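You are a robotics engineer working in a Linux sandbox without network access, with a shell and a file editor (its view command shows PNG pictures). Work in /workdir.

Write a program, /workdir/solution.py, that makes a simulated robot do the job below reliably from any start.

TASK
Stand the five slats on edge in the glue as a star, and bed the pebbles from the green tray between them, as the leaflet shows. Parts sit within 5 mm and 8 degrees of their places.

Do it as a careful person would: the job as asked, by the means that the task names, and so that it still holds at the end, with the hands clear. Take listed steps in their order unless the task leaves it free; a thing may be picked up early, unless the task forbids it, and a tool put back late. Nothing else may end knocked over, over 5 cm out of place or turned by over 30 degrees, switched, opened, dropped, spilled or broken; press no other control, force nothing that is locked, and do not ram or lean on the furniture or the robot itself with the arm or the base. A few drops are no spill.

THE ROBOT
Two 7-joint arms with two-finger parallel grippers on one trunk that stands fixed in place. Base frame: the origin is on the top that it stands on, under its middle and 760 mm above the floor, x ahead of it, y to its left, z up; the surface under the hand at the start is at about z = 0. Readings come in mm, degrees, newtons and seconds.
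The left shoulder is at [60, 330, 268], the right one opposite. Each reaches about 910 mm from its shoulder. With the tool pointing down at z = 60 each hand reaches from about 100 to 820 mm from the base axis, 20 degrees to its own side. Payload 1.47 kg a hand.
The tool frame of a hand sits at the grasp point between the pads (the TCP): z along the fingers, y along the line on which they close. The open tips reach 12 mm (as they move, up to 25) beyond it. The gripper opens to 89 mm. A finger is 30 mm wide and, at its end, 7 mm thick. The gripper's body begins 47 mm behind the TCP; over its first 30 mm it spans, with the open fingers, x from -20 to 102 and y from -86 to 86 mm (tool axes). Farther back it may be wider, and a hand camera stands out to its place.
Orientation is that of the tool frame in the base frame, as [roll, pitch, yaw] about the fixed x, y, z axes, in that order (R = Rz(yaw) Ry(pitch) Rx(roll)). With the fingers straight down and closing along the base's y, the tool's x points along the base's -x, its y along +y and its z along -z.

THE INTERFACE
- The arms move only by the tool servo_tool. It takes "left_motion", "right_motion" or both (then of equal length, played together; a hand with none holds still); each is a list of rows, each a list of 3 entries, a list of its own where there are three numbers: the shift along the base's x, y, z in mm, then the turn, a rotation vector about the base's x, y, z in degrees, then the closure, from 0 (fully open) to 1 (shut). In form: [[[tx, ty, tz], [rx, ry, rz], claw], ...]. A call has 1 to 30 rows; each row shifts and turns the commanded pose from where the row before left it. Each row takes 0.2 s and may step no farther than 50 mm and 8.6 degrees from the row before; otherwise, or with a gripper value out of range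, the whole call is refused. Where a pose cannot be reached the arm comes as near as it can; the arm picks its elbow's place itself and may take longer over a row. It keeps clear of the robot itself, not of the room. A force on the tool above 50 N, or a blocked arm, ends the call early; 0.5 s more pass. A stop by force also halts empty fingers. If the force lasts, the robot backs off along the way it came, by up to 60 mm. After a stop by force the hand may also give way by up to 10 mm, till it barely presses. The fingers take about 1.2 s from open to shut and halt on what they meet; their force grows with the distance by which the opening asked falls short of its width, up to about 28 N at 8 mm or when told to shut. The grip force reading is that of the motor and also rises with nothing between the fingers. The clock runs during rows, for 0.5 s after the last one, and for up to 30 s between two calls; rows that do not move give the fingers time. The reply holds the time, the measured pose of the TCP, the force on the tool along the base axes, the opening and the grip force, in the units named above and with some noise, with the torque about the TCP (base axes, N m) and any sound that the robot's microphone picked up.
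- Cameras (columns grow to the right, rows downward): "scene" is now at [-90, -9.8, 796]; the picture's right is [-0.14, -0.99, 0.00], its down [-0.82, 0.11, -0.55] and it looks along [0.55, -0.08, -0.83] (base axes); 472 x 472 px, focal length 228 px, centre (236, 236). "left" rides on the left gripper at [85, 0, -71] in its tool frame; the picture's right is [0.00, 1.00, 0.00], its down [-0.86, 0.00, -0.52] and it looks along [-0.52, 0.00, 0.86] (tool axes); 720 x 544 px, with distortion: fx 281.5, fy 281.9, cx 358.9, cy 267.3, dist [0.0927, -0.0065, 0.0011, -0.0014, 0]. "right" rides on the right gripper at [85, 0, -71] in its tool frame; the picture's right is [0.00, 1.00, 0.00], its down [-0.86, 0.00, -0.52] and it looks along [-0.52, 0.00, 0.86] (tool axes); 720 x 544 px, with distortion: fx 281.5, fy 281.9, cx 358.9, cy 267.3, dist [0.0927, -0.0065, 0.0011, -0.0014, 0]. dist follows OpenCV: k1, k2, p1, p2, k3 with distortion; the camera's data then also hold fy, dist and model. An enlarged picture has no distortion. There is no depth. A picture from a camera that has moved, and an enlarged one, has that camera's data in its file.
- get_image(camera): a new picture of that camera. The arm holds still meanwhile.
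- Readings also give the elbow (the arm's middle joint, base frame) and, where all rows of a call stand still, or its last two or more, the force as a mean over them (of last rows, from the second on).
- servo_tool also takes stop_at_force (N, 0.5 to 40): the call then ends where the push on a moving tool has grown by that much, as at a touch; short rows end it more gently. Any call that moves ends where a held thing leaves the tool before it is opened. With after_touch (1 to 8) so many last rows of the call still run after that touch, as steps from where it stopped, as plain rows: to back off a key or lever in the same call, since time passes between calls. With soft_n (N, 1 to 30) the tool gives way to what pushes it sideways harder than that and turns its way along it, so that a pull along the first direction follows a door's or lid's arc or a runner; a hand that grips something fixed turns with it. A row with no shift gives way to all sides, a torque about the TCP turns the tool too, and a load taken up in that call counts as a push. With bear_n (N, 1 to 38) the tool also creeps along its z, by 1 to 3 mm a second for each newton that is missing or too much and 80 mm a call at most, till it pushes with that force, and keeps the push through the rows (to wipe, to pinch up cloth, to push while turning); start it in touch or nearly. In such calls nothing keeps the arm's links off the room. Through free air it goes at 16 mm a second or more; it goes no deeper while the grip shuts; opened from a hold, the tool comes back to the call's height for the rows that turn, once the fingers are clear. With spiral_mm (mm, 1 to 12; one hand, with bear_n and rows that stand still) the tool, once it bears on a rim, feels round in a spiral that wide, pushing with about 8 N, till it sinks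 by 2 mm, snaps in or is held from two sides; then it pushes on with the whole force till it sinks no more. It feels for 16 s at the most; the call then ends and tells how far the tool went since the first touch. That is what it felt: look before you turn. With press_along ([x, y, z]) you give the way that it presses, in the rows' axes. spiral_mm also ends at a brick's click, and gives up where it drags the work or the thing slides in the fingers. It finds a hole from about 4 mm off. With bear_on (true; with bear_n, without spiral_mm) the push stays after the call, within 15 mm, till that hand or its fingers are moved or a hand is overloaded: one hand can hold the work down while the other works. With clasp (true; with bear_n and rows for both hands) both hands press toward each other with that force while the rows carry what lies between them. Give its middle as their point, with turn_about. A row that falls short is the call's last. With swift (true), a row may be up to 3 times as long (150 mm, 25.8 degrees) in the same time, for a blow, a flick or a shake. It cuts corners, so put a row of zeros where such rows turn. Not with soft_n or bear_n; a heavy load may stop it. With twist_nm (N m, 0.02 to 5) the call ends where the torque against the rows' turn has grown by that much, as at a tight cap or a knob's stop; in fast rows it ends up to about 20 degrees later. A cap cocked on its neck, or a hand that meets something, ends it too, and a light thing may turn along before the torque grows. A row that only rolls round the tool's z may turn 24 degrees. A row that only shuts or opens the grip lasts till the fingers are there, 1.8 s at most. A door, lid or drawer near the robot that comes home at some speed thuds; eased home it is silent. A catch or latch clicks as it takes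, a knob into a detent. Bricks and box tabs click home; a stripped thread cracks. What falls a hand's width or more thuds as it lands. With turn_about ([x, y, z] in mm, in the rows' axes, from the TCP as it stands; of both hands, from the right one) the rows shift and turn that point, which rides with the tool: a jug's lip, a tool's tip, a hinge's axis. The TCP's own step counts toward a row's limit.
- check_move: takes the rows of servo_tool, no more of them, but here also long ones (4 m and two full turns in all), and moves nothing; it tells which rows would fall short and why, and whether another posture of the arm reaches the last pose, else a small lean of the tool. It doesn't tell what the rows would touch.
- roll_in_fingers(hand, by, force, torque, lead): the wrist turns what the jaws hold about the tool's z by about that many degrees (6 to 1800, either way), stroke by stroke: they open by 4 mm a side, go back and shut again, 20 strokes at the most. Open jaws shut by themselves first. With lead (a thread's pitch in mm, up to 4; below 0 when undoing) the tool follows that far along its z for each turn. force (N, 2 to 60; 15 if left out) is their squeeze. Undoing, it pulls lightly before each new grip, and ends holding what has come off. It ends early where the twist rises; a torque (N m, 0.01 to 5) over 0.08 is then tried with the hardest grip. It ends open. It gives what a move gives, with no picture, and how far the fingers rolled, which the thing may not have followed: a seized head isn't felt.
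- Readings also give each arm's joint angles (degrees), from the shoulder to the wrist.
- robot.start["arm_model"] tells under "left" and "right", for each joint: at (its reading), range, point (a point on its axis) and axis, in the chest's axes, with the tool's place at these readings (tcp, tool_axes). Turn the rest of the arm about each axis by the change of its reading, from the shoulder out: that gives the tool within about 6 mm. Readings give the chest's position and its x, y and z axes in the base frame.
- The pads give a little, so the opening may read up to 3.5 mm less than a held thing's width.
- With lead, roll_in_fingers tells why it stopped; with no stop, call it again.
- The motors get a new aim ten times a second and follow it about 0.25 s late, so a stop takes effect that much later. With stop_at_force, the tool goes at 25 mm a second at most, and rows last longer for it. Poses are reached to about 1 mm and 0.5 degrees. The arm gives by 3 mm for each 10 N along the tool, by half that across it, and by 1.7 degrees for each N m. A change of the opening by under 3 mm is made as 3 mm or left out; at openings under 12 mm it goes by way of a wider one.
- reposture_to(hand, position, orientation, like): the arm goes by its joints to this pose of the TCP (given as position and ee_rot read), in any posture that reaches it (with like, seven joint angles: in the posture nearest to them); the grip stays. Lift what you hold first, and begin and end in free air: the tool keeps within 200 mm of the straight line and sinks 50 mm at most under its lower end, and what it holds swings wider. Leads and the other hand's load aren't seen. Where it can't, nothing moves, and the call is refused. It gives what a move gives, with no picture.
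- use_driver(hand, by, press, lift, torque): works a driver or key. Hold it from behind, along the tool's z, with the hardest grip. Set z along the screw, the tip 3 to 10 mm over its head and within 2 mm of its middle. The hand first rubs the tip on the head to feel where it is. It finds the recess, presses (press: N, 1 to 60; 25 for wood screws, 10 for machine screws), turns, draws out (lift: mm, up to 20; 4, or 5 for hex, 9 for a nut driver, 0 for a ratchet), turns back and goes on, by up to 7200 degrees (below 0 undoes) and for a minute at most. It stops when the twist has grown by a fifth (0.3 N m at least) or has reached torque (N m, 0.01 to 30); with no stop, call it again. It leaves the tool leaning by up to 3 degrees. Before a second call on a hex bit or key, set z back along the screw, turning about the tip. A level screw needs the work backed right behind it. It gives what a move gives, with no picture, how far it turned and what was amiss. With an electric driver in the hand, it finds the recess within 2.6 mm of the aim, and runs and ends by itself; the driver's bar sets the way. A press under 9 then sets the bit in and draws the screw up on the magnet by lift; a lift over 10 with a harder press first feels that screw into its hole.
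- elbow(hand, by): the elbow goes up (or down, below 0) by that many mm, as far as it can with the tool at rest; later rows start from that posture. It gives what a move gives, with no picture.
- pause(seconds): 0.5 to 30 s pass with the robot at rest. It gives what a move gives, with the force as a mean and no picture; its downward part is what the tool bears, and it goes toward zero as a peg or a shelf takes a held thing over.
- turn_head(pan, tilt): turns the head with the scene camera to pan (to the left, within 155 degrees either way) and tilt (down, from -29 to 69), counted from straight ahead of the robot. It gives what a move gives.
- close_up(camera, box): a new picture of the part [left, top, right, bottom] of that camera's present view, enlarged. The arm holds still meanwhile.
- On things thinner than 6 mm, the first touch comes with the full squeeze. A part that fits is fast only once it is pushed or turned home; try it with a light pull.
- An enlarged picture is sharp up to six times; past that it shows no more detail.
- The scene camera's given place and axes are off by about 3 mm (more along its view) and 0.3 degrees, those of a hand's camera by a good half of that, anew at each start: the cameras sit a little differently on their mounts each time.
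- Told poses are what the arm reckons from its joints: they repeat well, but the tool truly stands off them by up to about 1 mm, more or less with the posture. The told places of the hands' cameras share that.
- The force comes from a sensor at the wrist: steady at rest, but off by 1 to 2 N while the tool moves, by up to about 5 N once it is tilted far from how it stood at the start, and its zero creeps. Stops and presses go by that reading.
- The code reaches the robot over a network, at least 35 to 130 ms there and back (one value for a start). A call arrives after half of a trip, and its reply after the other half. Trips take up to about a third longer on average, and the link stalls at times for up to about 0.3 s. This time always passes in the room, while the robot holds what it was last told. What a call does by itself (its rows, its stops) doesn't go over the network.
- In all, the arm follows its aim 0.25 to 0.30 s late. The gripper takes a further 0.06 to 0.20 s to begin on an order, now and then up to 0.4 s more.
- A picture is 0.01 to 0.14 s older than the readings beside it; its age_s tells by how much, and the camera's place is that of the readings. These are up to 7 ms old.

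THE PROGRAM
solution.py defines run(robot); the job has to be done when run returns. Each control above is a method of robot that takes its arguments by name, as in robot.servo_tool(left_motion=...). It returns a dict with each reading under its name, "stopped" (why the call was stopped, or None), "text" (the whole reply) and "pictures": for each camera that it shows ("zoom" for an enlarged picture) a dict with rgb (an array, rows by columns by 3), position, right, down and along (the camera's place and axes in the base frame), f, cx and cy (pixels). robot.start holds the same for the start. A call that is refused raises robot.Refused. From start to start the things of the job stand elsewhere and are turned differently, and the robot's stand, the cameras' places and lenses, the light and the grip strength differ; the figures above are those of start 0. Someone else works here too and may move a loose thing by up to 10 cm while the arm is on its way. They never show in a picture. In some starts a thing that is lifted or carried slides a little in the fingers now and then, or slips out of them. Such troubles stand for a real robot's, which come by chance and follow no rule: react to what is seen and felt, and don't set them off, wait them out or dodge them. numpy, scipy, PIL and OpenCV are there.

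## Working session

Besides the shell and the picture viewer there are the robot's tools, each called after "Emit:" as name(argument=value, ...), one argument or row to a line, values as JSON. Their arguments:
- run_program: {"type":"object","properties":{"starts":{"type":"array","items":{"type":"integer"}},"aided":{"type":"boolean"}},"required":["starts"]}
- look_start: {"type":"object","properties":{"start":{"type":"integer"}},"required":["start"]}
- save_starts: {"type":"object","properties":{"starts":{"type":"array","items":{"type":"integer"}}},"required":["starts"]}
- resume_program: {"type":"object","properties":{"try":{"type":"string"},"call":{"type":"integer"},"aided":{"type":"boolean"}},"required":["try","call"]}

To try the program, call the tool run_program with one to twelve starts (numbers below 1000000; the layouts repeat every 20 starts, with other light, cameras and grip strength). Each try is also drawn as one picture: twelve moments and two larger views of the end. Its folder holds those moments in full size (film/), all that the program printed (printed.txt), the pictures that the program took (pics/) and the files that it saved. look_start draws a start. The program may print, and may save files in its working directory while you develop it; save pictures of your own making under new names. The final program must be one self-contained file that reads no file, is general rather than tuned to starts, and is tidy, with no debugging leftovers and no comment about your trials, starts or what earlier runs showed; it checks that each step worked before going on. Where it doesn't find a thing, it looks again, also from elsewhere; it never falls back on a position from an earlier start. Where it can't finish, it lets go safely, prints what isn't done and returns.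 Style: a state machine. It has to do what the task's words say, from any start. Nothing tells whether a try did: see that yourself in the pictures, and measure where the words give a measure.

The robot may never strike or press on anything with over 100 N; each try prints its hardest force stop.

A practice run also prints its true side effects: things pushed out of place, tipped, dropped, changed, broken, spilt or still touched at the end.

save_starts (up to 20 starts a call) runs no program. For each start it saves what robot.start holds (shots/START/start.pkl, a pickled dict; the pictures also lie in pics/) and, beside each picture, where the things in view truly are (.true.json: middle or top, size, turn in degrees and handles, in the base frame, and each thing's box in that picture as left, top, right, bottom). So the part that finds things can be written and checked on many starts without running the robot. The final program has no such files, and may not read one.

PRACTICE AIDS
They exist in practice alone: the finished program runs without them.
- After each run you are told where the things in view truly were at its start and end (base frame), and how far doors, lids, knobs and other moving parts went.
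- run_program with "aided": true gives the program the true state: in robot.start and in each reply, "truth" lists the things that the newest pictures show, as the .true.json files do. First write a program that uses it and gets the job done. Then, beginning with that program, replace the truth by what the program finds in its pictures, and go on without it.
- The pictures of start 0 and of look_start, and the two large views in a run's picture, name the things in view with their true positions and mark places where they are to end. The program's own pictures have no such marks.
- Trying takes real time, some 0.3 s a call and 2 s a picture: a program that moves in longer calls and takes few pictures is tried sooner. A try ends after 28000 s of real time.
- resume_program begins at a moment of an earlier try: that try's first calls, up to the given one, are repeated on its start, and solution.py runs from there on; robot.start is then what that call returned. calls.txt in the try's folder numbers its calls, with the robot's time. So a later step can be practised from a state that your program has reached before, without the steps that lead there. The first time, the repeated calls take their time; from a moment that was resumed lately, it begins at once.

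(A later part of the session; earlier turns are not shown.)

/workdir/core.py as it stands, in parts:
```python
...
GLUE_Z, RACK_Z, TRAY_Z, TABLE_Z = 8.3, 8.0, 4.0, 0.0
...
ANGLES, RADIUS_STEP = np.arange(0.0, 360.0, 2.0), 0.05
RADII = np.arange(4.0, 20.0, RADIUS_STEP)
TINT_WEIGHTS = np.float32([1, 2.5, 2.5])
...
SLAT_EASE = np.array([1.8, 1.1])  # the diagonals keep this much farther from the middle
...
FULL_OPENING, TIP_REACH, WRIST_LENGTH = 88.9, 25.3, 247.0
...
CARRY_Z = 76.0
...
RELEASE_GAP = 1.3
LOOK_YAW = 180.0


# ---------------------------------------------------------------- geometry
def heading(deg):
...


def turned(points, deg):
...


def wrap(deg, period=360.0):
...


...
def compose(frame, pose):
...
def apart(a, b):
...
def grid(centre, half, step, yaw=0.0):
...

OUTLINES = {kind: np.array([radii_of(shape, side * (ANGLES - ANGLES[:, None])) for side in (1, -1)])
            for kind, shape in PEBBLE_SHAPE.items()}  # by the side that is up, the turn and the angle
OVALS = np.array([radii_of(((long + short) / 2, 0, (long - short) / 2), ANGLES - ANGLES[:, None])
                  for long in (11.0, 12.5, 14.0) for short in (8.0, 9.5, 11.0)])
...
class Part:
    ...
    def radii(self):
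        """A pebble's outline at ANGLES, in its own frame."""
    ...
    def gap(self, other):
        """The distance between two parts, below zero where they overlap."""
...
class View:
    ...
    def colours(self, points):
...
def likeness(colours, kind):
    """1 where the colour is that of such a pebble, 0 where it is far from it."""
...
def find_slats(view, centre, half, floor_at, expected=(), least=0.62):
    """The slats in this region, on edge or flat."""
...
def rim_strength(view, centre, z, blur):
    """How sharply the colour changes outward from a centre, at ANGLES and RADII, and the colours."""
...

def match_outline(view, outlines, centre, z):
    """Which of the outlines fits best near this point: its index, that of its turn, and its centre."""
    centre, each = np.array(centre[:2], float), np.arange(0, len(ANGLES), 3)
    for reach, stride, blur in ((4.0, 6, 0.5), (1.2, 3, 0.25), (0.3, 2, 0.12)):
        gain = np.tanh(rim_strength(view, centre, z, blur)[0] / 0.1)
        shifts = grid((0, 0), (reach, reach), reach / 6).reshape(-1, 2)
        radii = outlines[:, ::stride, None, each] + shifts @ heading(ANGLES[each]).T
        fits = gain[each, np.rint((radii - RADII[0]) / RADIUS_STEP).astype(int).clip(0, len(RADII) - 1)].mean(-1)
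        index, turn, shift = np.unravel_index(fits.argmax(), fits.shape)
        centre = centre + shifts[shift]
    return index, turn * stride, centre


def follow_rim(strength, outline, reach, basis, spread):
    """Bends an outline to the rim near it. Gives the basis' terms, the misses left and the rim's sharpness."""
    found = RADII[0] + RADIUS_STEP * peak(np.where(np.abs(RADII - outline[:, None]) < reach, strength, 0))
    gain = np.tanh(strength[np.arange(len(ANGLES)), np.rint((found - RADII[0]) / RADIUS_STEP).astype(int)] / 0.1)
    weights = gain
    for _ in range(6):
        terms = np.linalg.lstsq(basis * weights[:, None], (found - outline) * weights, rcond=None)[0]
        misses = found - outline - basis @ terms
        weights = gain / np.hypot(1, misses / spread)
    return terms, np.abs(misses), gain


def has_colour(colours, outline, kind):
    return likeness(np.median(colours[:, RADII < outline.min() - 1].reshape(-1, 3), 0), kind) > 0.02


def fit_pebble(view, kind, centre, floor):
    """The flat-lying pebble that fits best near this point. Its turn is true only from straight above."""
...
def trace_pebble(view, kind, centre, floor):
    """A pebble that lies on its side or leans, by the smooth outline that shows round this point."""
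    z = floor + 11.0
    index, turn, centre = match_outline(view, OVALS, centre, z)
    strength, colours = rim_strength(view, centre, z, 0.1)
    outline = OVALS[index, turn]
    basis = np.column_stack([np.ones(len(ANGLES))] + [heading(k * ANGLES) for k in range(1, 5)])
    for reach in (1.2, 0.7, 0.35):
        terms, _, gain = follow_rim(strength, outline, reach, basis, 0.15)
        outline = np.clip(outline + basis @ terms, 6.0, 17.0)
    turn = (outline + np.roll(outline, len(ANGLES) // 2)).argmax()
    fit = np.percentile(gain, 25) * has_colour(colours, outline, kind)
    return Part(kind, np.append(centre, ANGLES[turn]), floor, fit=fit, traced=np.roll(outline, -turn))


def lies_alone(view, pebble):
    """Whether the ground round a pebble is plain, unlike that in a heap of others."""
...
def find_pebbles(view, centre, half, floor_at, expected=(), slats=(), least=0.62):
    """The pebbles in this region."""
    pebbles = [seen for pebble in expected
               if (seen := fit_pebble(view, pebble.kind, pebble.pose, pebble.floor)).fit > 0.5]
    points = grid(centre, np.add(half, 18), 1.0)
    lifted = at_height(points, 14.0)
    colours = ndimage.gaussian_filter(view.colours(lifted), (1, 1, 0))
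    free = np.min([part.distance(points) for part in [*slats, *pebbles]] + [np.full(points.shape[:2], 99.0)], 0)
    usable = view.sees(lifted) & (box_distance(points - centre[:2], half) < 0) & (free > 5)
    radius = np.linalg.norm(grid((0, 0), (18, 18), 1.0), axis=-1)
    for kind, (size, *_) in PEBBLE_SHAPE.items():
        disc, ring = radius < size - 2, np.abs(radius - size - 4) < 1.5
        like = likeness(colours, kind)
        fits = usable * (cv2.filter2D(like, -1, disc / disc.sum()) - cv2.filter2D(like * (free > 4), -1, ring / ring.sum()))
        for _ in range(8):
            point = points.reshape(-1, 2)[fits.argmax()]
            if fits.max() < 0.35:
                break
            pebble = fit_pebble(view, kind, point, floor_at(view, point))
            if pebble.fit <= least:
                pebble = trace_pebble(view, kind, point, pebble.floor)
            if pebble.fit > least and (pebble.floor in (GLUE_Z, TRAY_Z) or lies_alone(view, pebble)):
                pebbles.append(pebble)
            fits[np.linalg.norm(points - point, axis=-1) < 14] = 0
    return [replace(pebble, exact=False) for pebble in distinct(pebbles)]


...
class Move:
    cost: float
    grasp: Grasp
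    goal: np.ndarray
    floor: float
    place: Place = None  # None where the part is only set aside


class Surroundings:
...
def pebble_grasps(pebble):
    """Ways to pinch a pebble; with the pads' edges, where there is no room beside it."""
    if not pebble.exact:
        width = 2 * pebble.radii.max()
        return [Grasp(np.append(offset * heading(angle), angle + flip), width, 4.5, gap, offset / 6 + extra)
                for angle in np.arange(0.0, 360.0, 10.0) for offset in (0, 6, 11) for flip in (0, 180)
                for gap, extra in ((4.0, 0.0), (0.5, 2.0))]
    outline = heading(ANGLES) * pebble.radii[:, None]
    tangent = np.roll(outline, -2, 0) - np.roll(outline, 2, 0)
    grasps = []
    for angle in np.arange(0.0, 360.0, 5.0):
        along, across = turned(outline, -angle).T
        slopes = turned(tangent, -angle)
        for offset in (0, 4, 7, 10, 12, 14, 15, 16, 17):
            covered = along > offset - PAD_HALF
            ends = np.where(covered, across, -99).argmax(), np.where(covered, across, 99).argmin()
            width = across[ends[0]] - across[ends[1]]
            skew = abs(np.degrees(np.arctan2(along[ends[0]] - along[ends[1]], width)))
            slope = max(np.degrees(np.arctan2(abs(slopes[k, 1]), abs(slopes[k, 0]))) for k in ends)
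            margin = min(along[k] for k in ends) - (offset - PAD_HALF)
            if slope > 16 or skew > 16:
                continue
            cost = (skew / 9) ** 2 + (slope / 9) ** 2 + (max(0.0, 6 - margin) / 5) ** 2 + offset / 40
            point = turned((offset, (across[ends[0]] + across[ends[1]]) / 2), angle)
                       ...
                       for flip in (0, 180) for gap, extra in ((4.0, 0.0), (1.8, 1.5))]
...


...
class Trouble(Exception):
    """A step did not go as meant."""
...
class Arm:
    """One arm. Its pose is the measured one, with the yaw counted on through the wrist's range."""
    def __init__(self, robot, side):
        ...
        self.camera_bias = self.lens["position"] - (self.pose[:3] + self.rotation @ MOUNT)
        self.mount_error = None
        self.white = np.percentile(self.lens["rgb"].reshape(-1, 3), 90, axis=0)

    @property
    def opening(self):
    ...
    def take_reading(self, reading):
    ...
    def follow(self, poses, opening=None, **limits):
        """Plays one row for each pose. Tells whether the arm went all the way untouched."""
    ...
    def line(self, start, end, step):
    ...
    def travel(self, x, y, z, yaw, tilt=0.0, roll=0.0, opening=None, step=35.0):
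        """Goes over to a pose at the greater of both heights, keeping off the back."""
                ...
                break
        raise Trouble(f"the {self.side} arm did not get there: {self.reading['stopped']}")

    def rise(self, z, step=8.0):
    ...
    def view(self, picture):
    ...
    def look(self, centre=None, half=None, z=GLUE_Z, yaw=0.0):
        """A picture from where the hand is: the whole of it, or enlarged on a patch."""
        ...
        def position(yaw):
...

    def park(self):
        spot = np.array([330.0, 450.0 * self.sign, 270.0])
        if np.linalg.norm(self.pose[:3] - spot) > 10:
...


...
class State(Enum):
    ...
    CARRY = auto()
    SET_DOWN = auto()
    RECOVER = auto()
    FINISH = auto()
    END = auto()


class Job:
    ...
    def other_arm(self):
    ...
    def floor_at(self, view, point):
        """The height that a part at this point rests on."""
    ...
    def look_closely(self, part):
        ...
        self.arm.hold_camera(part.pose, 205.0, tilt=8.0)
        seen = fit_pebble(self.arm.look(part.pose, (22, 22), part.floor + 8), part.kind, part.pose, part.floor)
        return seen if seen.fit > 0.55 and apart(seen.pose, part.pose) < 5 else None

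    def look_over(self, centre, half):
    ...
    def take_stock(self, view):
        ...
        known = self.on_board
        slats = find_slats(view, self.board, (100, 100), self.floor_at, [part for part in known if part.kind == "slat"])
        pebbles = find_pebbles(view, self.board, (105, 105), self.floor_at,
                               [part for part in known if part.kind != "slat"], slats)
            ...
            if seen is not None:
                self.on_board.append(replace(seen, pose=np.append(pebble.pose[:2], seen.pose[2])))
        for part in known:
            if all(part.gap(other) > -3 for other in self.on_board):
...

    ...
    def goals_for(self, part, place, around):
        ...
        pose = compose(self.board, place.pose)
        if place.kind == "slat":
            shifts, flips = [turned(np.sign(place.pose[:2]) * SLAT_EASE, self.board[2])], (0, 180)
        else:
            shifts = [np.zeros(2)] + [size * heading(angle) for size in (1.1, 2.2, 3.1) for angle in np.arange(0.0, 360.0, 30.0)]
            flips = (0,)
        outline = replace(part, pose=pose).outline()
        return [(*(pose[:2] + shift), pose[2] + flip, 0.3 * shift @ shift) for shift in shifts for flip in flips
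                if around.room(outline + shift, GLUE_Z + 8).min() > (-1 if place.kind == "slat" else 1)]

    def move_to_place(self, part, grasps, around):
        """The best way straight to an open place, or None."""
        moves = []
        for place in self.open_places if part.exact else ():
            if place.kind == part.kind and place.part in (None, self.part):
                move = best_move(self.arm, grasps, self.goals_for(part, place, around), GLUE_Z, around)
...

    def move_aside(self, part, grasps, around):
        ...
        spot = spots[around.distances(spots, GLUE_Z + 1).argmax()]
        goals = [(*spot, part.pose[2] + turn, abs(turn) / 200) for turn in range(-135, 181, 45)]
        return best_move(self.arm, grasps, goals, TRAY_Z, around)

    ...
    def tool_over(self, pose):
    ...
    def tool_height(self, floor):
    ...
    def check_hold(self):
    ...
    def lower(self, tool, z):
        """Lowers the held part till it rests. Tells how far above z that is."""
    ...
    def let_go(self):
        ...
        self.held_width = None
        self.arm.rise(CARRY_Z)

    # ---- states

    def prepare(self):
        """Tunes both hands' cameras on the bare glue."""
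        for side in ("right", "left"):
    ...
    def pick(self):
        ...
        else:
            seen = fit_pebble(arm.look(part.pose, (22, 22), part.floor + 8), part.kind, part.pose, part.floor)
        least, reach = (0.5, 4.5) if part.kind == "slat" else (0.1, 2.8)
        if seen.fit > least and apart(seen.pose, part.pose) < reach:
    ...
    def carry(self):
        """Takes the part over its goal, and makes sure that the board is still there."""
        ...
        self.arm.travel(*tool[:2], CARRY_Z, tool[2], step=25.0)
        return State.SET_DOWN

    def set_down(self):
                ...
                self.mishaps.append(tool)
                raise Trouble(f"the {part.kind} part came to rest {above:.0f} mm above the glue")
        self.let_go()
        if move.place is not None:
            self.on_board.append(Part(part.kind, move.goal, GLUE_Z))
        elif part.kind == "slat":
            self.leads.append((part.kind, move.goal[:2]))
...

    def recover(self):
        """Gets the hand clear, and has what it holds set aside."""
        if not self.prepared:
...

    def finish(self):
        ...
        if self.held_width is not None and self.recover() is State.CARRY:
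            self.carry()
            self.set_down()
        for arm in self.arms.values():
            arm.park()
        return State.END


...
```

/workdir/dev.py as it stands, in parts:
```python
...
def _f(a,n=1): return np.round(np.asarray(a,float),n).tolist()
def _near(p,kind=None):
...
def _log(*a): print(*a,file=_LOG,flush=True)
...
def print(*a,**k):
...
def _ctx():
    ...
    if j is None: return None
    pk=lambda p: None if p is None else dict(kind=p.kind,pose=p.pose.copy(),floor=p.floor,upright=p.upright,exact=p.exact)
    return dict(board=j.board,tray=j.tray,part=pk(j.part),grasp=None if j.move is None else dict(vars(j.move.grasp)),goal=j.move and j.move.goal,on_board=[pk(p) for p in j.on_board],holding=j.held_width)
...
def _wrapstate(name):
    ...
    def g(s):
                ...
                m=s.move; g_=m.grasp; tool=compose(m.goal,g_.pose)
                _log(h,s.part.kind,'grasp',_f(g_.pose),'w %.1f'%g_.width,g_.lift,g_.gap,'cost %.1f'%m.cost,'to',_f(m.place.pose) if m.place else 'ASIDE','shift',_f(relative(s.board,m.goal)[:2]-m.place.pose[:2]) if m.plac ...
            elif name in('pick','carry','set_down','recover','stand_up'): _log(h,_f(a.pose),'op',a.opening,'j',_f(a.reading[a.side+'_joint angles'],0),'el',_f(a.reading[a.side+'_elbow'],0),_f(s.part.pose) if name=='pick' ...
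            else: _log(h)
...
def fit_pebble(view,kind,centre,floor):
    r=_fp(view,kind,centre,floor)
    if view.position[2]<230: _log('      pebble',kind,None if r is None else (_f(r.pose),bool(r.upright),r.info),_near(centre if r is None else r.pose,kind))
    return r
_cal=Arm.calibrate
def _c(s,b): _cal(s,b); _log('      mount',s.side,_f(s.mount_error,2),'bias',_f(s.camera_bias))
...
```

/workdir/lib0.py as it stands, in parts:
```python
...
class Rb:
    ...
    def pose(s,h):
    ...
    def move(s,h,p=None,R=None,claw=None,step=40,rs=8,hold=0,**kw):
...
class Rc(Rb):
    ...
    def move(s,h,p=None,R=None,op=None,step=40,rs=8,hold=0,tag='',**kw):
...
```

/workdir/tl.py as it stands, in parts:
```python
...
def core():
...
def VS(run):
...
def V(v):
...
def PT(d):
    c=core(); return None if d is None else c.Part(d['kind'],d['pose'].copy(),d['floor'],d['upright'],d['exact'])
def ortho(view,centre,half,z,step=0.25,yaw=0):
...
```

```bash
cd /workdir; python - <<'E'
s=open('core.py').read()
def rep(a,b,n=1):
    global s
    assert s.count(a)==n,(a,s.count(a)); s=s.replace(a,b)
rep('''LOOK_YAW = 180.0
''','''LOOK_YAW = 180.0
TIP_YAW, TIP_TILT = 90.0, 60.0  # how the hand leans to lay a pebble flat
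''')
rep('''            pebble = fit_pebble(view, kind, point, floor_at(view, point))
            if pebble.fit <= least:
                pebble = trace_pebble(view, kind, point, pebble.floor)
            if pebble.fit > least and (pebble.floor in (GLUE_Z, TRAY_Z) or lies_alone(view, pebble)):
                pebbles.append(pebble)
''','''            pebble = fit_pebble(view, kind, point, floor_at(view, point))
            if pebble.fit <= least:
                pebble = trace_pebble(view, kind, point, pebble.floor)
            if (pebble.fit > least and all(pebble.gap(slat) > -4 for slat in slats)
                    and (pebble.floor in (GLUE_Z, TRAY_Z) or lies_alone(view, pebble))):
                pebbles.append(pebble)
''')
rep('''    place: Place = None  # None where the part is only set aside
''','''    place: Place = None  # None where the part is only set aside
    tipped: bool = False  # let go with the hand leaning
''')
a=s.index('    if not pebble.exact:\n        width = 2'); b=s.index('    outline = heading(ANGLES) * pebble.radii[:, None]\n    tangent')
s=s[:a]+s[b:]
rep('''        self.mount_error = None
''','''        self.mount_error = None
        self.first_posture = robot.start[side + "_joint angles"]
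        self.stuck = False
''')
rep('''        raise Trouble(f"the {self.side} arm did not get there: {self.reading['stopped']}")
''','''        self.stuck = not self.reading["stopped"]
        raise Trouble(f"the {self.side} arm did not get there: {self.reading['stopped'] or 'out of reach'}")
''')
rep('''    def park(self):
''','''    def unwind(self):
        """Frees an arm that has run into the end of its joints."""
        self.stuck = False
        self.follow(self.line(self.pose, np.r_[self.pose[:2], max(self.pose[2], 220.0), self.pose[3:]], 30.0))
        self.take_reading(self.robot.reposture_to(hand=self.side, position=[420.0, 270.0 * self.sign, 290.0],
                                                  orientation=[180.0, 0.0, 180.0], like=self.first_posture))

    def park(self):
''')
rep('''    SET_DOWN = auto()
''','''    SET_DOWN = auto()
    TIP_OVER = auto()
''')
rep('''        seen = fit_pebble(self.arm.look(part.pose, (22, 22), part.floor + 8), part.kind, part.pose, part.floor)
        return seen if seen.fit > 0.55 and apart(seen.pose, part.pose) < 5 else None
''','''        view = self.arm.look(part.pose, (22, 22), part.floor + 8)
        seen = fit_pebble(view, part.kind, part.pose, part.floor)
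        if not seen.exact:
            seen = trace_pebble(view, part.kind, part.pose, part.floor)
        return seen if seen.fit > 0.55 and apart(seen.pose, part.pose) < 5 else None
''')
rep('''                self.on_board.append(replace(seen, pose=np.append(pebble.pose[:2], seen.pose[2])))
''','''                self.on_board.append(replace(seen, pose=np.append(pebble.pose[:2], seen.pose[2])) if seen.exact else seen)
''')
a=s.index('''        if place.kind == "slat":
            shifts, flips'''); b=s.index('    def move_to_place(')
s=s[:a]+'''        if place.kind == "slat":
            ease, steps, flips = turned(np.sign(place.pose[:2]) * SLAT_EASE, self.board[2]), (0.6, 1.2), (0, 180)
        else:
            ease, steps, flips = np.zeros(2), (1.1, 2.2, 3.1), (0,)
        outline, goals = replace(part, pose=pose).outline(), []
        for nudge in [np.zeros(2)] + [step * heading(angle) for step in steps for angle in range(0, 360, 30)]:
            shift = ease + nudge
            room = around.room(outline + shift, GLUE_Z + 8).min()
            if room > (0 if place.kind == "slat" else 1) and np.linalg.norm(shift) < 3.15:
                cost = 0.3 * nudge @ nudge + max(0.0, 2.2 - room) ** 2
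                goals += [(*(pose[:2] + shift), pose[2] + flip, cost) for flip in flips]
        return goals

'''+s[b:]
rep('''        goals = [(*spot, part.pose[2] + turn, abs(turn) / 200) for turn in range(-135, 181, 45)]
''','''        lengthwise = [grasp for grasp in grasps
                      if abs(wrap(grasp.pose[2] - 90, 180)) < 25 and np.linalg.norm(grasp.pose[:2]) < 6]
        if part.traced is not None and lengthwise:
            grasp = min(lengthwise, key=lambda grasp: grasp.cost)
            return Move(grasp.cost, grasp, np.append(spot, TIP_YAW - grasp.pose[2]), TRAY_Z, tipped=True)
        goals = [(*spot, part.pose[2] + turn, abs(turn) / 200) for turn in range(-135, 181, 45)]
''')
rep('''            seen = fit_pebble(arm.look(part.pose, (22, 22), part.floor + 8), part.kind, part.pose, part.floor)
        least''','''            fit = fit_pebble if part.traced is None else trace_pebble
            seen = fit(arm.look(part.pose, (22, 22), part.floor + 8), part.kind, part.pose, part.floor)
        least''')
rep('''        return State.SET_DOWN
''','''        return State.TIP_OVER if self.move.tipped else State.SET_DOWN
''')
rep('''                raise Trouble(f"the {part.kind} part came to rest {above:.0f} mm above the glue")
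''','''                raise Trouble(f"the {part.kind} part came to rest {above:.0f} mm above the glue")
        elif above > 8 and part.kind != "slat":
            self.off_board.append(replace(part, pose=move.goal, floor=move.floor))
            raise Trouble(f"the {part.kind} part came to rest on something in the tray")
''')
rep('''    def recover(self):
''','''    def tip_over(self):
        """Lets a pebble that was taken on its side go with the hand leaning, so that it comes to lie flat."""
        arm = self.arm
        end = np.append(self.move.goal[:2], TRAY_Z + 21) - (TIP_REACH - 7) * orientation(TIP_YAW, TIP_TILT)[:, 2]
        arm.travel(*end[:2], CARRY_Z, TIP_YAW, TIP_TILT)
        self.check_hold()
        arm.follow(arm.line(arm.pose, np.r_[end, arm.pose[3:]], 3.0), stop_at_force=3.0)
        self.let_go()
        arm.travel(*end[:2], CARRY_Z, TIP_YAW)
        return State.REVIEW

    def recover(self):
''')
rep('''        self.arm.rise(CARRY_Z)
        self.other_arm.park()
''','''        self.arm.rise(CARRY_Z)
        for arm in self.arms.values():
            if arm.stuck:
                arm.unwind()
        self.other_arm.park()
''')
rep('''            self.carry()
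            self.set_down()
''','''            self.carry()
            self.lower(self.tool_over(self.move.goal), self.tool_height(self.move.floor))
            self.let_go()
''')
open('core.py','w').write(s)
d=open('dev.py').read()
d=d.replace("bool(r.upright),r.info)","bool(r.upright),bool(r.exact),round(float(r.fit),2))")
d=d.replace("upright=p.upright,exact=p.exact)","upright=p.upright,exact=p.exact,traced=p.traced)")
d=d.replace("'recover','stand_up')","'recover','stand_up','tip_over')")
d=d.replace("_cal=Arm.calibrate","""_tp=trace_pebble
def trace_pebble(view,kind,centre,floor):
    r=_tp(view,kind,centre,floor)
    if view.position[2]<230: _log('      traced',kind,_f(r.pose),'fit %.2f'%r.fit,'r %.1f %.1f'%(r.radii.min(),r.radii.max()),_near(r.pose,kind))
    return r
_cal=Arm.calibrate""")
d=d.replace("if m.place else 'ASIDE'","if m.place else 'TIP' if m.tipped else 'ASIDE'")
open('dev.py','w').write(d)
t=open('tl.py').read().replace("d['upright'],d['exact'])","d['upright'],d['exact'],traced=d.get('traced'))"); open('tl.py','w').write(t)
E
python mk.py resume=018_start3:right; grep -n "^56[0-9]\|^57[0-2]" runs/018_start3/calls.txt | cut -c1-120
```

```text
560:560 1052.3 s close_up
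561:561 1056.2 s servo_tool
562:562 1056.3 s close_up
563:563 1057.8 s servo_tool
564:564 1060.2 s servo_tool
565:565 1062.2 s servo_tool
566:566 1063.6 s servo_tool
567:567 1064.5 s servo_tool
568:568 1066.4 s servo_tool
569:569 1069.9 s servo_tool
570:570 1073.9 s servo_tool
571:571 1074.0 s close_up
572:572 1081.3 s servo_tool
```

Emit:
resume_program(
  try="018_start3",
  call=569,
  aided=true,
)

```text
start 3: the program ran to its end; ended at 1956 s after 358 calls; force stops 0; side effects: none; picture: runs/019_start3/film.png
truly, at the start (base frame, mm): painted slat middle [336.0, 251.0, 19.0], turned -64.0 degrees; painted slat middle [353.0, 215.0, 19.0], turned -64.0 degrees; painted slat middle [370.0, 179.0, 19.0], turned -64.0 degrees; painted slat middle [388.0, 143.0, 19.0], turned -64.0 degrees; painted slat middle [405.0, 107.0, 19.0], turned -64.0 degrees; oval pebble middle [504.0, -254.0, 13.0], turned -5.0 degrees; oval pebble middle [450.0, -403.0, 13.0], turned 4.0 degrees; oval pebble middle [509.0, -402.0, 12.0], turned -11.0 degrees; oval pebble middle [395.0, -302.0, 12.0], turned -10.0 degrees; oval pebble middle [509.0, -350.0, 12.0], turned -10.0 degrees; oval pebble middle [396.0, -201.0, 12.0], turned 4.0 degrees; oval pebble middle [507.0, -202.0, 12.0], turned -23.0 degrees; oval pebble middle [393.0, -253.0, 12.0], turned -20.0 degrees; oval pebble middle [396.0, -403.0, 12.0], turned -15.0 degrees; oval pebble middle [449.0, -303.0, 12.0], turned 12.0 degrees; oval pebble middle [448.0, -253.0, 12.0], turned 16.0 degrees
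truly, at the end (base frame, mm): painted slat middle [411.0, -81.0, 19.0], turned -126.0 degrees; painted slat middle [306.0, -7.0, 19.0], turned -126.0 degrees; painted slat middle [409.0, -4.0, 19.0], turned -50.0 degrees; painted slat middle [359.0, -44.0, 19.0], turned 2.0 degrees; painted slat middle [307.0, -85.0, 19.0], turned -50.0 degrees; oval pebble middle [315.0, -47.0, 17.0], turned 2.0 degrees; oval pebble middle [282.0, -66.0, 17.0], turned -107.0 degrees; oval pebble middle [282.0, -27.0, 17.0], turned -69.0 degrees; oval pebble middle [338.0, -87.0, 16.0], turned -105.0 degrees; oval pebble middle [381.0, -86.0, 16.0], turned -74.0 degrees; oval pebble middle [313.0, -108.0, 16.0], turned -142.0 degrees; oval pebble middle [405.0, -106.0, 16.0], turned -32.0 degrees; speckled round pebble middle [313.0, -443.0, 10.0], turned -109.0 degrees; large speckled angular pebble middle [312.0, -470.0, 9.0], turned 99.0 degrees; small veined angular pebble middle [323.0, -458.0, 7.0], turned -66.0 degrees; round pebble middle [318.0, -422.0, 8.0], turned 173.0 degrees
FIND: no slat part is to be found
PICK: the tan part does not show where it was
The star is complete.
```

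```bash
cd /workdir; grep -v "sink\|carry (\|set_down\|register\|  pebble\| pick (" runs/019_start3/log.txt | sed 's/truth d/t/; s/white.*] n/n/' | cut -c1-165 | head -64
```

```text
      traced black [357.8, -45.5, 74.0] fit 0.44 r 8.7 11.6 [t [-0.8, 3.5] z 4.0 dyaw -162 tilt 0]
23 t1126 p12 review (38.0) board [357.2, -45.28, 1.95] n 12
43 t1173 p20 find (12.8)
!! FIND: no slat part is to be found
43 t1173 p20 recover (0.0) [218.8, 227.2, 221.7, 209.7, 20.1, 0.2] op 88.8 j [41.0, -72.0, 13.0, 168.0, -7.0, 79.0, 76.0] el [-147.0, 494.0, 405.0] 
      traced grey [352.2, -67.9, 132.0] fit 0.00 r 10.7 13.8 [t [-14.2, -20.1] z 16.0 dyaw 123 tilt 0]
47 t1194 p22 review (17.5) board [357.51, -44.93, 1.93] n 13
      traced tan [461.4, -239.8, 136.0] fit 0.77 r 8.5 15.3 [t [-0.4, 0.8] z 15.0 dyaw -177 tilt 89]
59 t1219 p26 find (3.5) tan [461.4, -239.8, 136.0] 4.0 True of 5 [t [-0.4, 0.8] z 15.0 dyaw -177 tilt 89]
59 t1219 p26 plan (0.2) tan grasp [-6.3, -10.2, 415.0] w 26.3 4.5 1.8 cost 9.2 to ASIDE shift [458.2, -363.2, 136.0] room 30.4
      traced tan [461.7, -240.3, 142.0] fit 0.91 r 11.0 16.2 [t [-0.7, 1.3] z 15.0 dyaw 177 tilt 89]
76 t1250 p28 review (8.4) board [357.27, -44.63, 1.97] n 13
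      traced tan [458.0, -362.7, 138.0] fit 0.82 r 8.2 15.0 [t [0.0, -0.3] z 15.0 dyaw -178 tilt 89]
81 t1271 p30 find (10.0) tan [458.0, -362.7, 138.0] 4.0 True of 5 [t [0.0, -0.3] z 15.0 dyaw -178 tilt 89]
81 t1271 p30 plan (0.1) tan grasp [0.3, -0.0, 270.0] w 29.4 4.5 4.0 cost 0.0 to TIP shift [458.2, -363.2, -180.0] room 21.8
      traced tan [461.3, -364.0, 112.0] fit 0.76 r 11.2 17.0 [t [-3.3, 1.0] z 15.0 dyaw -152 tilt 89]
!! PICK: the tan part does not show where it was
84 t1283 p31 recover (0.0) [458.5, -362.4, 76.1, 48.2, 0.0, -0.0] op 37.5 j [3.0, 2.0, -8.0, 143.0, 1.0, 35.0, 127.0] el [123.0, -334.0, 559.0] 
86 t1288 p32 review (20.7) board [357.63, -45.13, 2.0] n 13
      traced tan [458.3, -362.4, 138.0] fit 0.84 r 8.1 14.9 [t [-0.3, -0.6] z 15.0 dyaw -178 tilt 89]
91 t1320 p34 find (10.0) tan [458.3, -362.4, 138.0] 4.0 True of 5 [t [-0.3, -0.6] z 15.0 dyaw -178 tilt 89]
91 t1320 p34 plan (0.1) tan grasp [0.2, -0.0, 90.0] w 29.4 4.5 4.0 cost 0.0 to TIP shift [458.2, -363.2, 0.0] room 22.2
      traced tan [457.3, -363.0, 116.0] fit 0.60 r 11.2 14.4 [t [0.7, 0.0] z 15.0 dyaw -156 tilt 89]
107 t1362 p35 tip_over (0.0) [458.7, -347.6, 76.5, 89.9, 0.2, 0.0] op 31.2 j [65.0, 5.0, -67.0, 143.0, 8.0, 35.0, 82.0] el [124.0, -308.0, 558.0] 
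109 t1366 p36 review (23.6) board [357.29, -44.94, 1.98] n 13
      traced tan [460.2, -350.6, 12.0] fit 0.95 r 10.9 15.2 [t [-0.2, -0.4] z 13.0 dyaw 166 tilt 146]
115 t1399 p38 find (7.5) tan [460.2, -350.6, 12.0] 4.0 True of 5 [t [-0.2, -0.4] z 13.0 dyaw 166 tilt 146]
115 t1399 p38 plan (0.1) tan grasp [-0.5, 0.0, 90.0] w 29.0 4.5 4.0 cost 0.0 to TIP shift [457.5, -363.2, 0.0] room 21.4
      traced tan [460.7, -352.3, 16.0] fit 0.95 r 11.4 15.6 [t [-0.7, 1.3] z 13.0 dyaw 162 tilt 146]
131 t1439 p39 tip_over (0.0) [457.7, -347.7, 76.4, 90.0, 0.1, -0.3] op 31.2 j [22.0, 2.0, -25.0, 143.0, 1.0, 35.0, 86.0] el [121.0, -329.0, 559.0] 
133 t1443 p40 review (19.4) board [357.36, -44.69, 1.98] n 13
138 t1471 p42 find (2.3) tan [449.6, -417.9, -179.8] 4.0 True of 5 [t [0.4, -0.1] z 12.0 dyaw -0 tilt 0]
138 t1471 p42 plan (1.3) tan grasp [-0.4, -7.0, 450.0] w 28.8 4.5 4.0 cost 4.3 to ASIDE shift [458.2, -363.2, -179.8] room 22.5
155 t1504 p44 review (13.9) board [357.14, -44.87, 1.98] n 13
160 t1525 p46 find (1.4) tan [457.8, -363.5, -179.9] 4.0 True of 5 [t [1.2, 0.5] z 12.0 dyaw -0 tilt 0]
160 t1525 p46 plan (0.6) tan grasp [0.1, -0.4, 15.0] w 24.9 4.5 4.0 cost 2.1 to [-75.2, -19.8, -110.0] shift [-1.1, 0.0] room 0.4
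180 t1566 p50 review (7.7) board [357.59, -44.85, 1.95] n 14
       tan [-75.2, -19.8, -110.0] err [-1.7, 0.1, 1.7] 1.7 up True ex True [t [-0.4, 1.2] z 17.0 dyaw -1 tilt 0]
      traced black [439.5, -219.4, 150.0] fit 0.85 r 8.0 14.0 [t [1.5, 0.4] z 14.0 dyaw -3 tilt 100]
184 t1572 p52 find (2.2) black [439.5, -219.4, 150.0] 4.0 True of 4 [t [1.5, 0.4] z 14.0 dyaw -3 tilt 100]
184 t1572 p52 plan (0.1) black grasp [-0.7, 0.0, 270.0] w 26.5 4.5 4.0 cost 0.0 to TIP shift [458.2, -363.2, -180.0] room 24.3
      traced black [439.8, -220.6, 142.0] fit 0.85 r 10.9 13.2 [t [1.2, 1.6] z 14.0 dyaw 5 tilt 100]
200 t1606 p53 tip_over (0.0) [458.3, -347.0, 75.8, 90.1, 0.1, 0.4] op 29.2 j [-1.0, 2.0, -1.0, 143.0, -0.0, 36.0, 88.0] el [124.0, -332.0, 559.0] 
202 t1610 p54 review (8.7) board [357.7, -44.96, 1.95] n 14
206 t1625 p56 find (1.3) black [458.4, -360.2, 159.6] 4.0 False of 4 [t [0.6, 0.2] z 12.0 dyaw 2 tilt 177]
206 t1625 p56 plan (1.1) black grasp [-15.4, -4.5, 375.0] w 21.1 4.5 4.0 cost 9.4 to [-20.3, 42.6, -75.5] shift [1.6, 2.6] room -0.1
228 t1672 p61 review (10.4) board [357.82, -44.9, 1.79] n 15
       black [-20.3, 42.6, -75.5] err [1.6, 2.6, 0.8] 3.1 up False ex True [t [-0.7, 0.3] z 16.0 dyaw 2 tilt 177]
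232 t1680 p63 find (1.1) grey [451.3, -202.2, 18.3] 4.0 True of 3 [t [0.7, 0.2] z 12.0 dyaw 1 tilt 0]
232 t1680 p63 plan (0.5) grey grasp [-6.5, -7.6, 230.0] w 21.8 4.5 4.0 cost 1.3 to [45.5, 60.8, -144.5] shift [0.0, 1.1] room 1.0
252 t1725 p67 review (9.0) board [357.72, -45.3, 1.79] n 16
       grey [45.5, 60.8, -144.5] err [-0.1, 1.3, 0.6] 1.3 up True ex True [t [-0.1, 0.8] z 16.0 dyaw 1 tilt 0]
257 t1733 p69 find (0.8) grey [445.6, -257.5, 17.2] 4.0 True of 2 [t [0.4, 0.5] z 12.0 dyaw 1 tilt 0]
257 t1733 p69 plan (0.9) grey grasp [-5.9, 10.5, 120.0] w 23.0 4.5 4.0 cost 1.2 to [-45.5, 60.8, -35.5] shift [-0.9, 0.6] room 1.3
277 t1790 p73 review (21.9) board [357.88, -45.19, 1.75] n 17
       grey [-45.5, 60.8, -35.5] err [-1.3, -0.1, 0.5] 1.3 up True ex True [t [0.8, 0.9] z 16.0 dyaw 1 tilt 0]
282 t1799 p75 find (0.7) grey [506.4, -303.3, 15.0] 4.0 True of 1 [t [-125.4, 216.3] z 16.0 dyaw -89 tilt 0]
282 t1799 p75 plan (1.0) grey grasp [5.0, 13.1, 70.0] w 22.2 4.5 4.0 cost 1.8 to [-45.5, -60.8, -144.5] shift [-0.6, -0.9] room 1.3
303 t1851 p79 review (12.0) board [358.11, -44.95, 1.8] n 18
       grey [-45.5, -60.8, -144.5] err [-1.5, -1.9, -0.7] 2.4 up True ex True [t [-0.1, 1.0] z 16.0 dyaw 1 tilt 0]
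307 t1857 p81 find (0.5) grey [395.6, -350.9, -6.3] 4.0 True of 0 [t [-82.6, 242.9] z 16.0 dyaw -136 tilt 0]
307 t1857 p81 plan (0.7) grey grasp [5.8, -8.1, 305.0] w 22.9 4.5 4.0 cost 0.8 to [45.5, -60.8, -35.5] shift [-0.0, -1.1] room 1.5
327 t1909 p85 review (15.9) board [358.1, -44.78, 1.9] n 19
       grey [45.5, -60.8, -35.5] err [-0.2, -2.2, 0.2] 2.3 up True ex True [t [-24.5, 20.3] z 16.0 dyaw -41 tilt 0]
```

```bash
cd /workdir; python - <<'E'
s=open('core.py').read()
def rep(a,b,n=1):
    global s
    assert s.count(a)==n,(a,s.count(a)); s=s.replace(a,b)
a=s.index('def match_outline('); b=s.index('def follow_rim(')
s=s[:a]+'''def match_outline(view, outlines, centre, z, stages):
    """Which of the outlines fits best near this point: its index, that of its turn, and its centre."""
    centre, rays = np.array(centre[:2], float), np.arange(0, len(ANGLES), 3)
    for reach, stride, blur in stages:
        gain = np.tanh(rim_strength(view, centre, z, blur)[0] / 0.1).ravel()
        shifts = grid((0, 0), (reach, reach), reach / 6).reshape(-1, 2)
        starts = rays * len(RADII) + 0.5 + (shifts @ heading(ANGLES[rays]).T - RADII[0]) / RADIUS_STEP
        fits = np.array([[gain.take((starts + outline[rays] / RADIUS_STEP).astype(int), mode="clip").mean(-1)
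                          for outline in turns[::stride]] for turns in outlines])
        index, turn, shift = np.unravel_index(fits.argmax(), fits.shape)
        centre = centre + shifts[shift]
    return index, turn * stride, centre


'''+s[b:]
rep("match_outline(view, outlines, centre, z)\n","match_outline(view, outlines, centre, z, ((4.0, 6, 0.5), (1.2, 3, 0.25), (0.3, 2, 0.12)))\n")
rep("match_outline(view, OVALS, centre, z)\n","match_outline(view, OVALS, centre, z, ((4.0, 8, 0.5), (1.2, 4, 0.35)))\n")
rep("ANGLES - ANGLES[:, None])\n                  for long","ANGLES - ANGLES[:90, None])\n                  for long")
rep("RADII = np.arange(4.0, 20.0, RADIUS_STEP)","RADII = np.arange(2.0, 22.0, RADIUS_STEP)")
rep('''        slats = find_slats(view, self.board, (100, 100), self.floor_at, [part for part in known if part.kind == "slat"])
''','''        expected = [part for part in known if part.kind == "slat"] + [
            Part("slat", compose(self.board, place.pose), GLUE_Z)
            for place in self.places if place.kind == "slat" and place.tries and place.part is None]
        slats = find_slats(view, self.board, (100, 100), self.floor_at, expected)
''')
rep("likeness(np.median(colours[:, RADII < outline.min() - 1].reshape(-1, 3), 0), kind) > 0.02","likeness(np.median(colours[:, (RADII > 4) & (RADII < outline.min() - 1)], (0, 1)), kind) > 0.02")
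open('core.py','w').write(s)
E
cat > t14.py <<'E'
import sys,time
from tl import *
c=core()
vs=VS('019_start3')
for v in vs:
    x=v['ctx']
    if v['position'][2]<215 and v['position'][2]>195:
        view=V(v); t0=time.time()
        best=max((c.fit_pebble(view,k,v['position'][:2],4.0 if v['position'][1]<-170 else 8.3) for k in c.PEBBLE_SHAPE),key=lambda p:p.fit); t1=time.time()
        tr=max((c.trace_pebble(view,k,v['position'][:2],best.floor) for k in c.PEBBLE_SHAPE),key=lambda p:p.fit)
        print(v['call'],best.kind,np.round(best.pose,1),best.exact,round(best.fit,2),'|',tr.kind,np.round(tr.pose),round(tr.fit,2),np.round([tr.radii.min(),tr.radii.max()],1),'%.2f %.2f'%((t1-t0)/4,(time.time()-t1)/4))
E
python t14.py | awk 'NR%2==0' | head -16
```

```text
9 red [400.  -44.    1.8] True 0.99 | red [400. -44. 168.] 0.99 [11.  14.3] 0.09 0.08
13 black [ 3.771e+02  3.000e-01 -1.023e+02] True 0.96 | black [377.   0.  74.] 0.96 [ 9.5 13.4] 0.12 0.07
17 tan [434.5 -63.2 -67.6] True 0.8 | tan [435. -63. 110.] 0.83 [11.3 14.3] 0.09 0.08
21 tan [280.6 -27.9 -68.2] True 0.81 | tan [280. -28. 110.] 0.84 [11.  14.3] 0.08 0.07
47 grey [344.6 -70.3  67.6] False 0.09 | red [352. -68. 130.] 0.0 [10.8 13.7] 0.08 0.07
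81 tan [ 458.5 -360.4  127.8] False 0.13 | tan [ 458. -363.  138.] 0.81 [ 8.4 15. ] 0.09 0.07
115 tan [ 459.3 -351.5  173.8] False 0.29 | tan [ 460. -350.   12.] 0.95 [10.7 15.4] 0.09 0.08
160 tan [ 457.8 -363.5 -180. ] True 0.94 | tan [ 458. -364.  178.] 0.95 [11.5 14.6] 0.08 0.07
184 grey [ 438.4 -219.3  133.5] False 0.11 | black [ 440. -219.  150.] 0.84 [ 8.3 13.8] 0.08 0.07
226 black [ 3.378e+02 -3.000e-01 -7.290e+01] True 0.89 | black [337.  -0. 110.] 0.98 [ 9.9 13.6] 0.08 0.07
252 grey [ 401.1   18.5 -142.1] True 0.83 | grey [401.  19.  72.] 0.84 [ 9.9 11.9] 0.08 0.07
277 grey [309.2  14.1 -33.2] True 0.86 | grey [309.  15. 124.] 0.8 [10.1 12.5] 0.08 0.07
303 grey [ 313.2 -108.3 -143.4] True 0.82 | grey [ 313. -108.   52.] 0.83 [10.  11.4] 0.08 0.07
327 grey [ 405.2 -106.   -33.4] True 0.88 | grey [ 405. -106.  160.] 0.91 [10.3 11.5] 0.08 0.07
333 red [400.8 -43.9   1.5] True 0.99 | red [401. -44. 168.] 0.99 [11.1 14.4] 0.08 0.07
337 black [ 337.3  -88.2 -104.5] True 0.97 | black [337. -88.  72.] 0.98 [ 9.4 13.4] 0.08 0.07
```

```bash
cd /workdir; python mk.py
```

```text
(no output)
```

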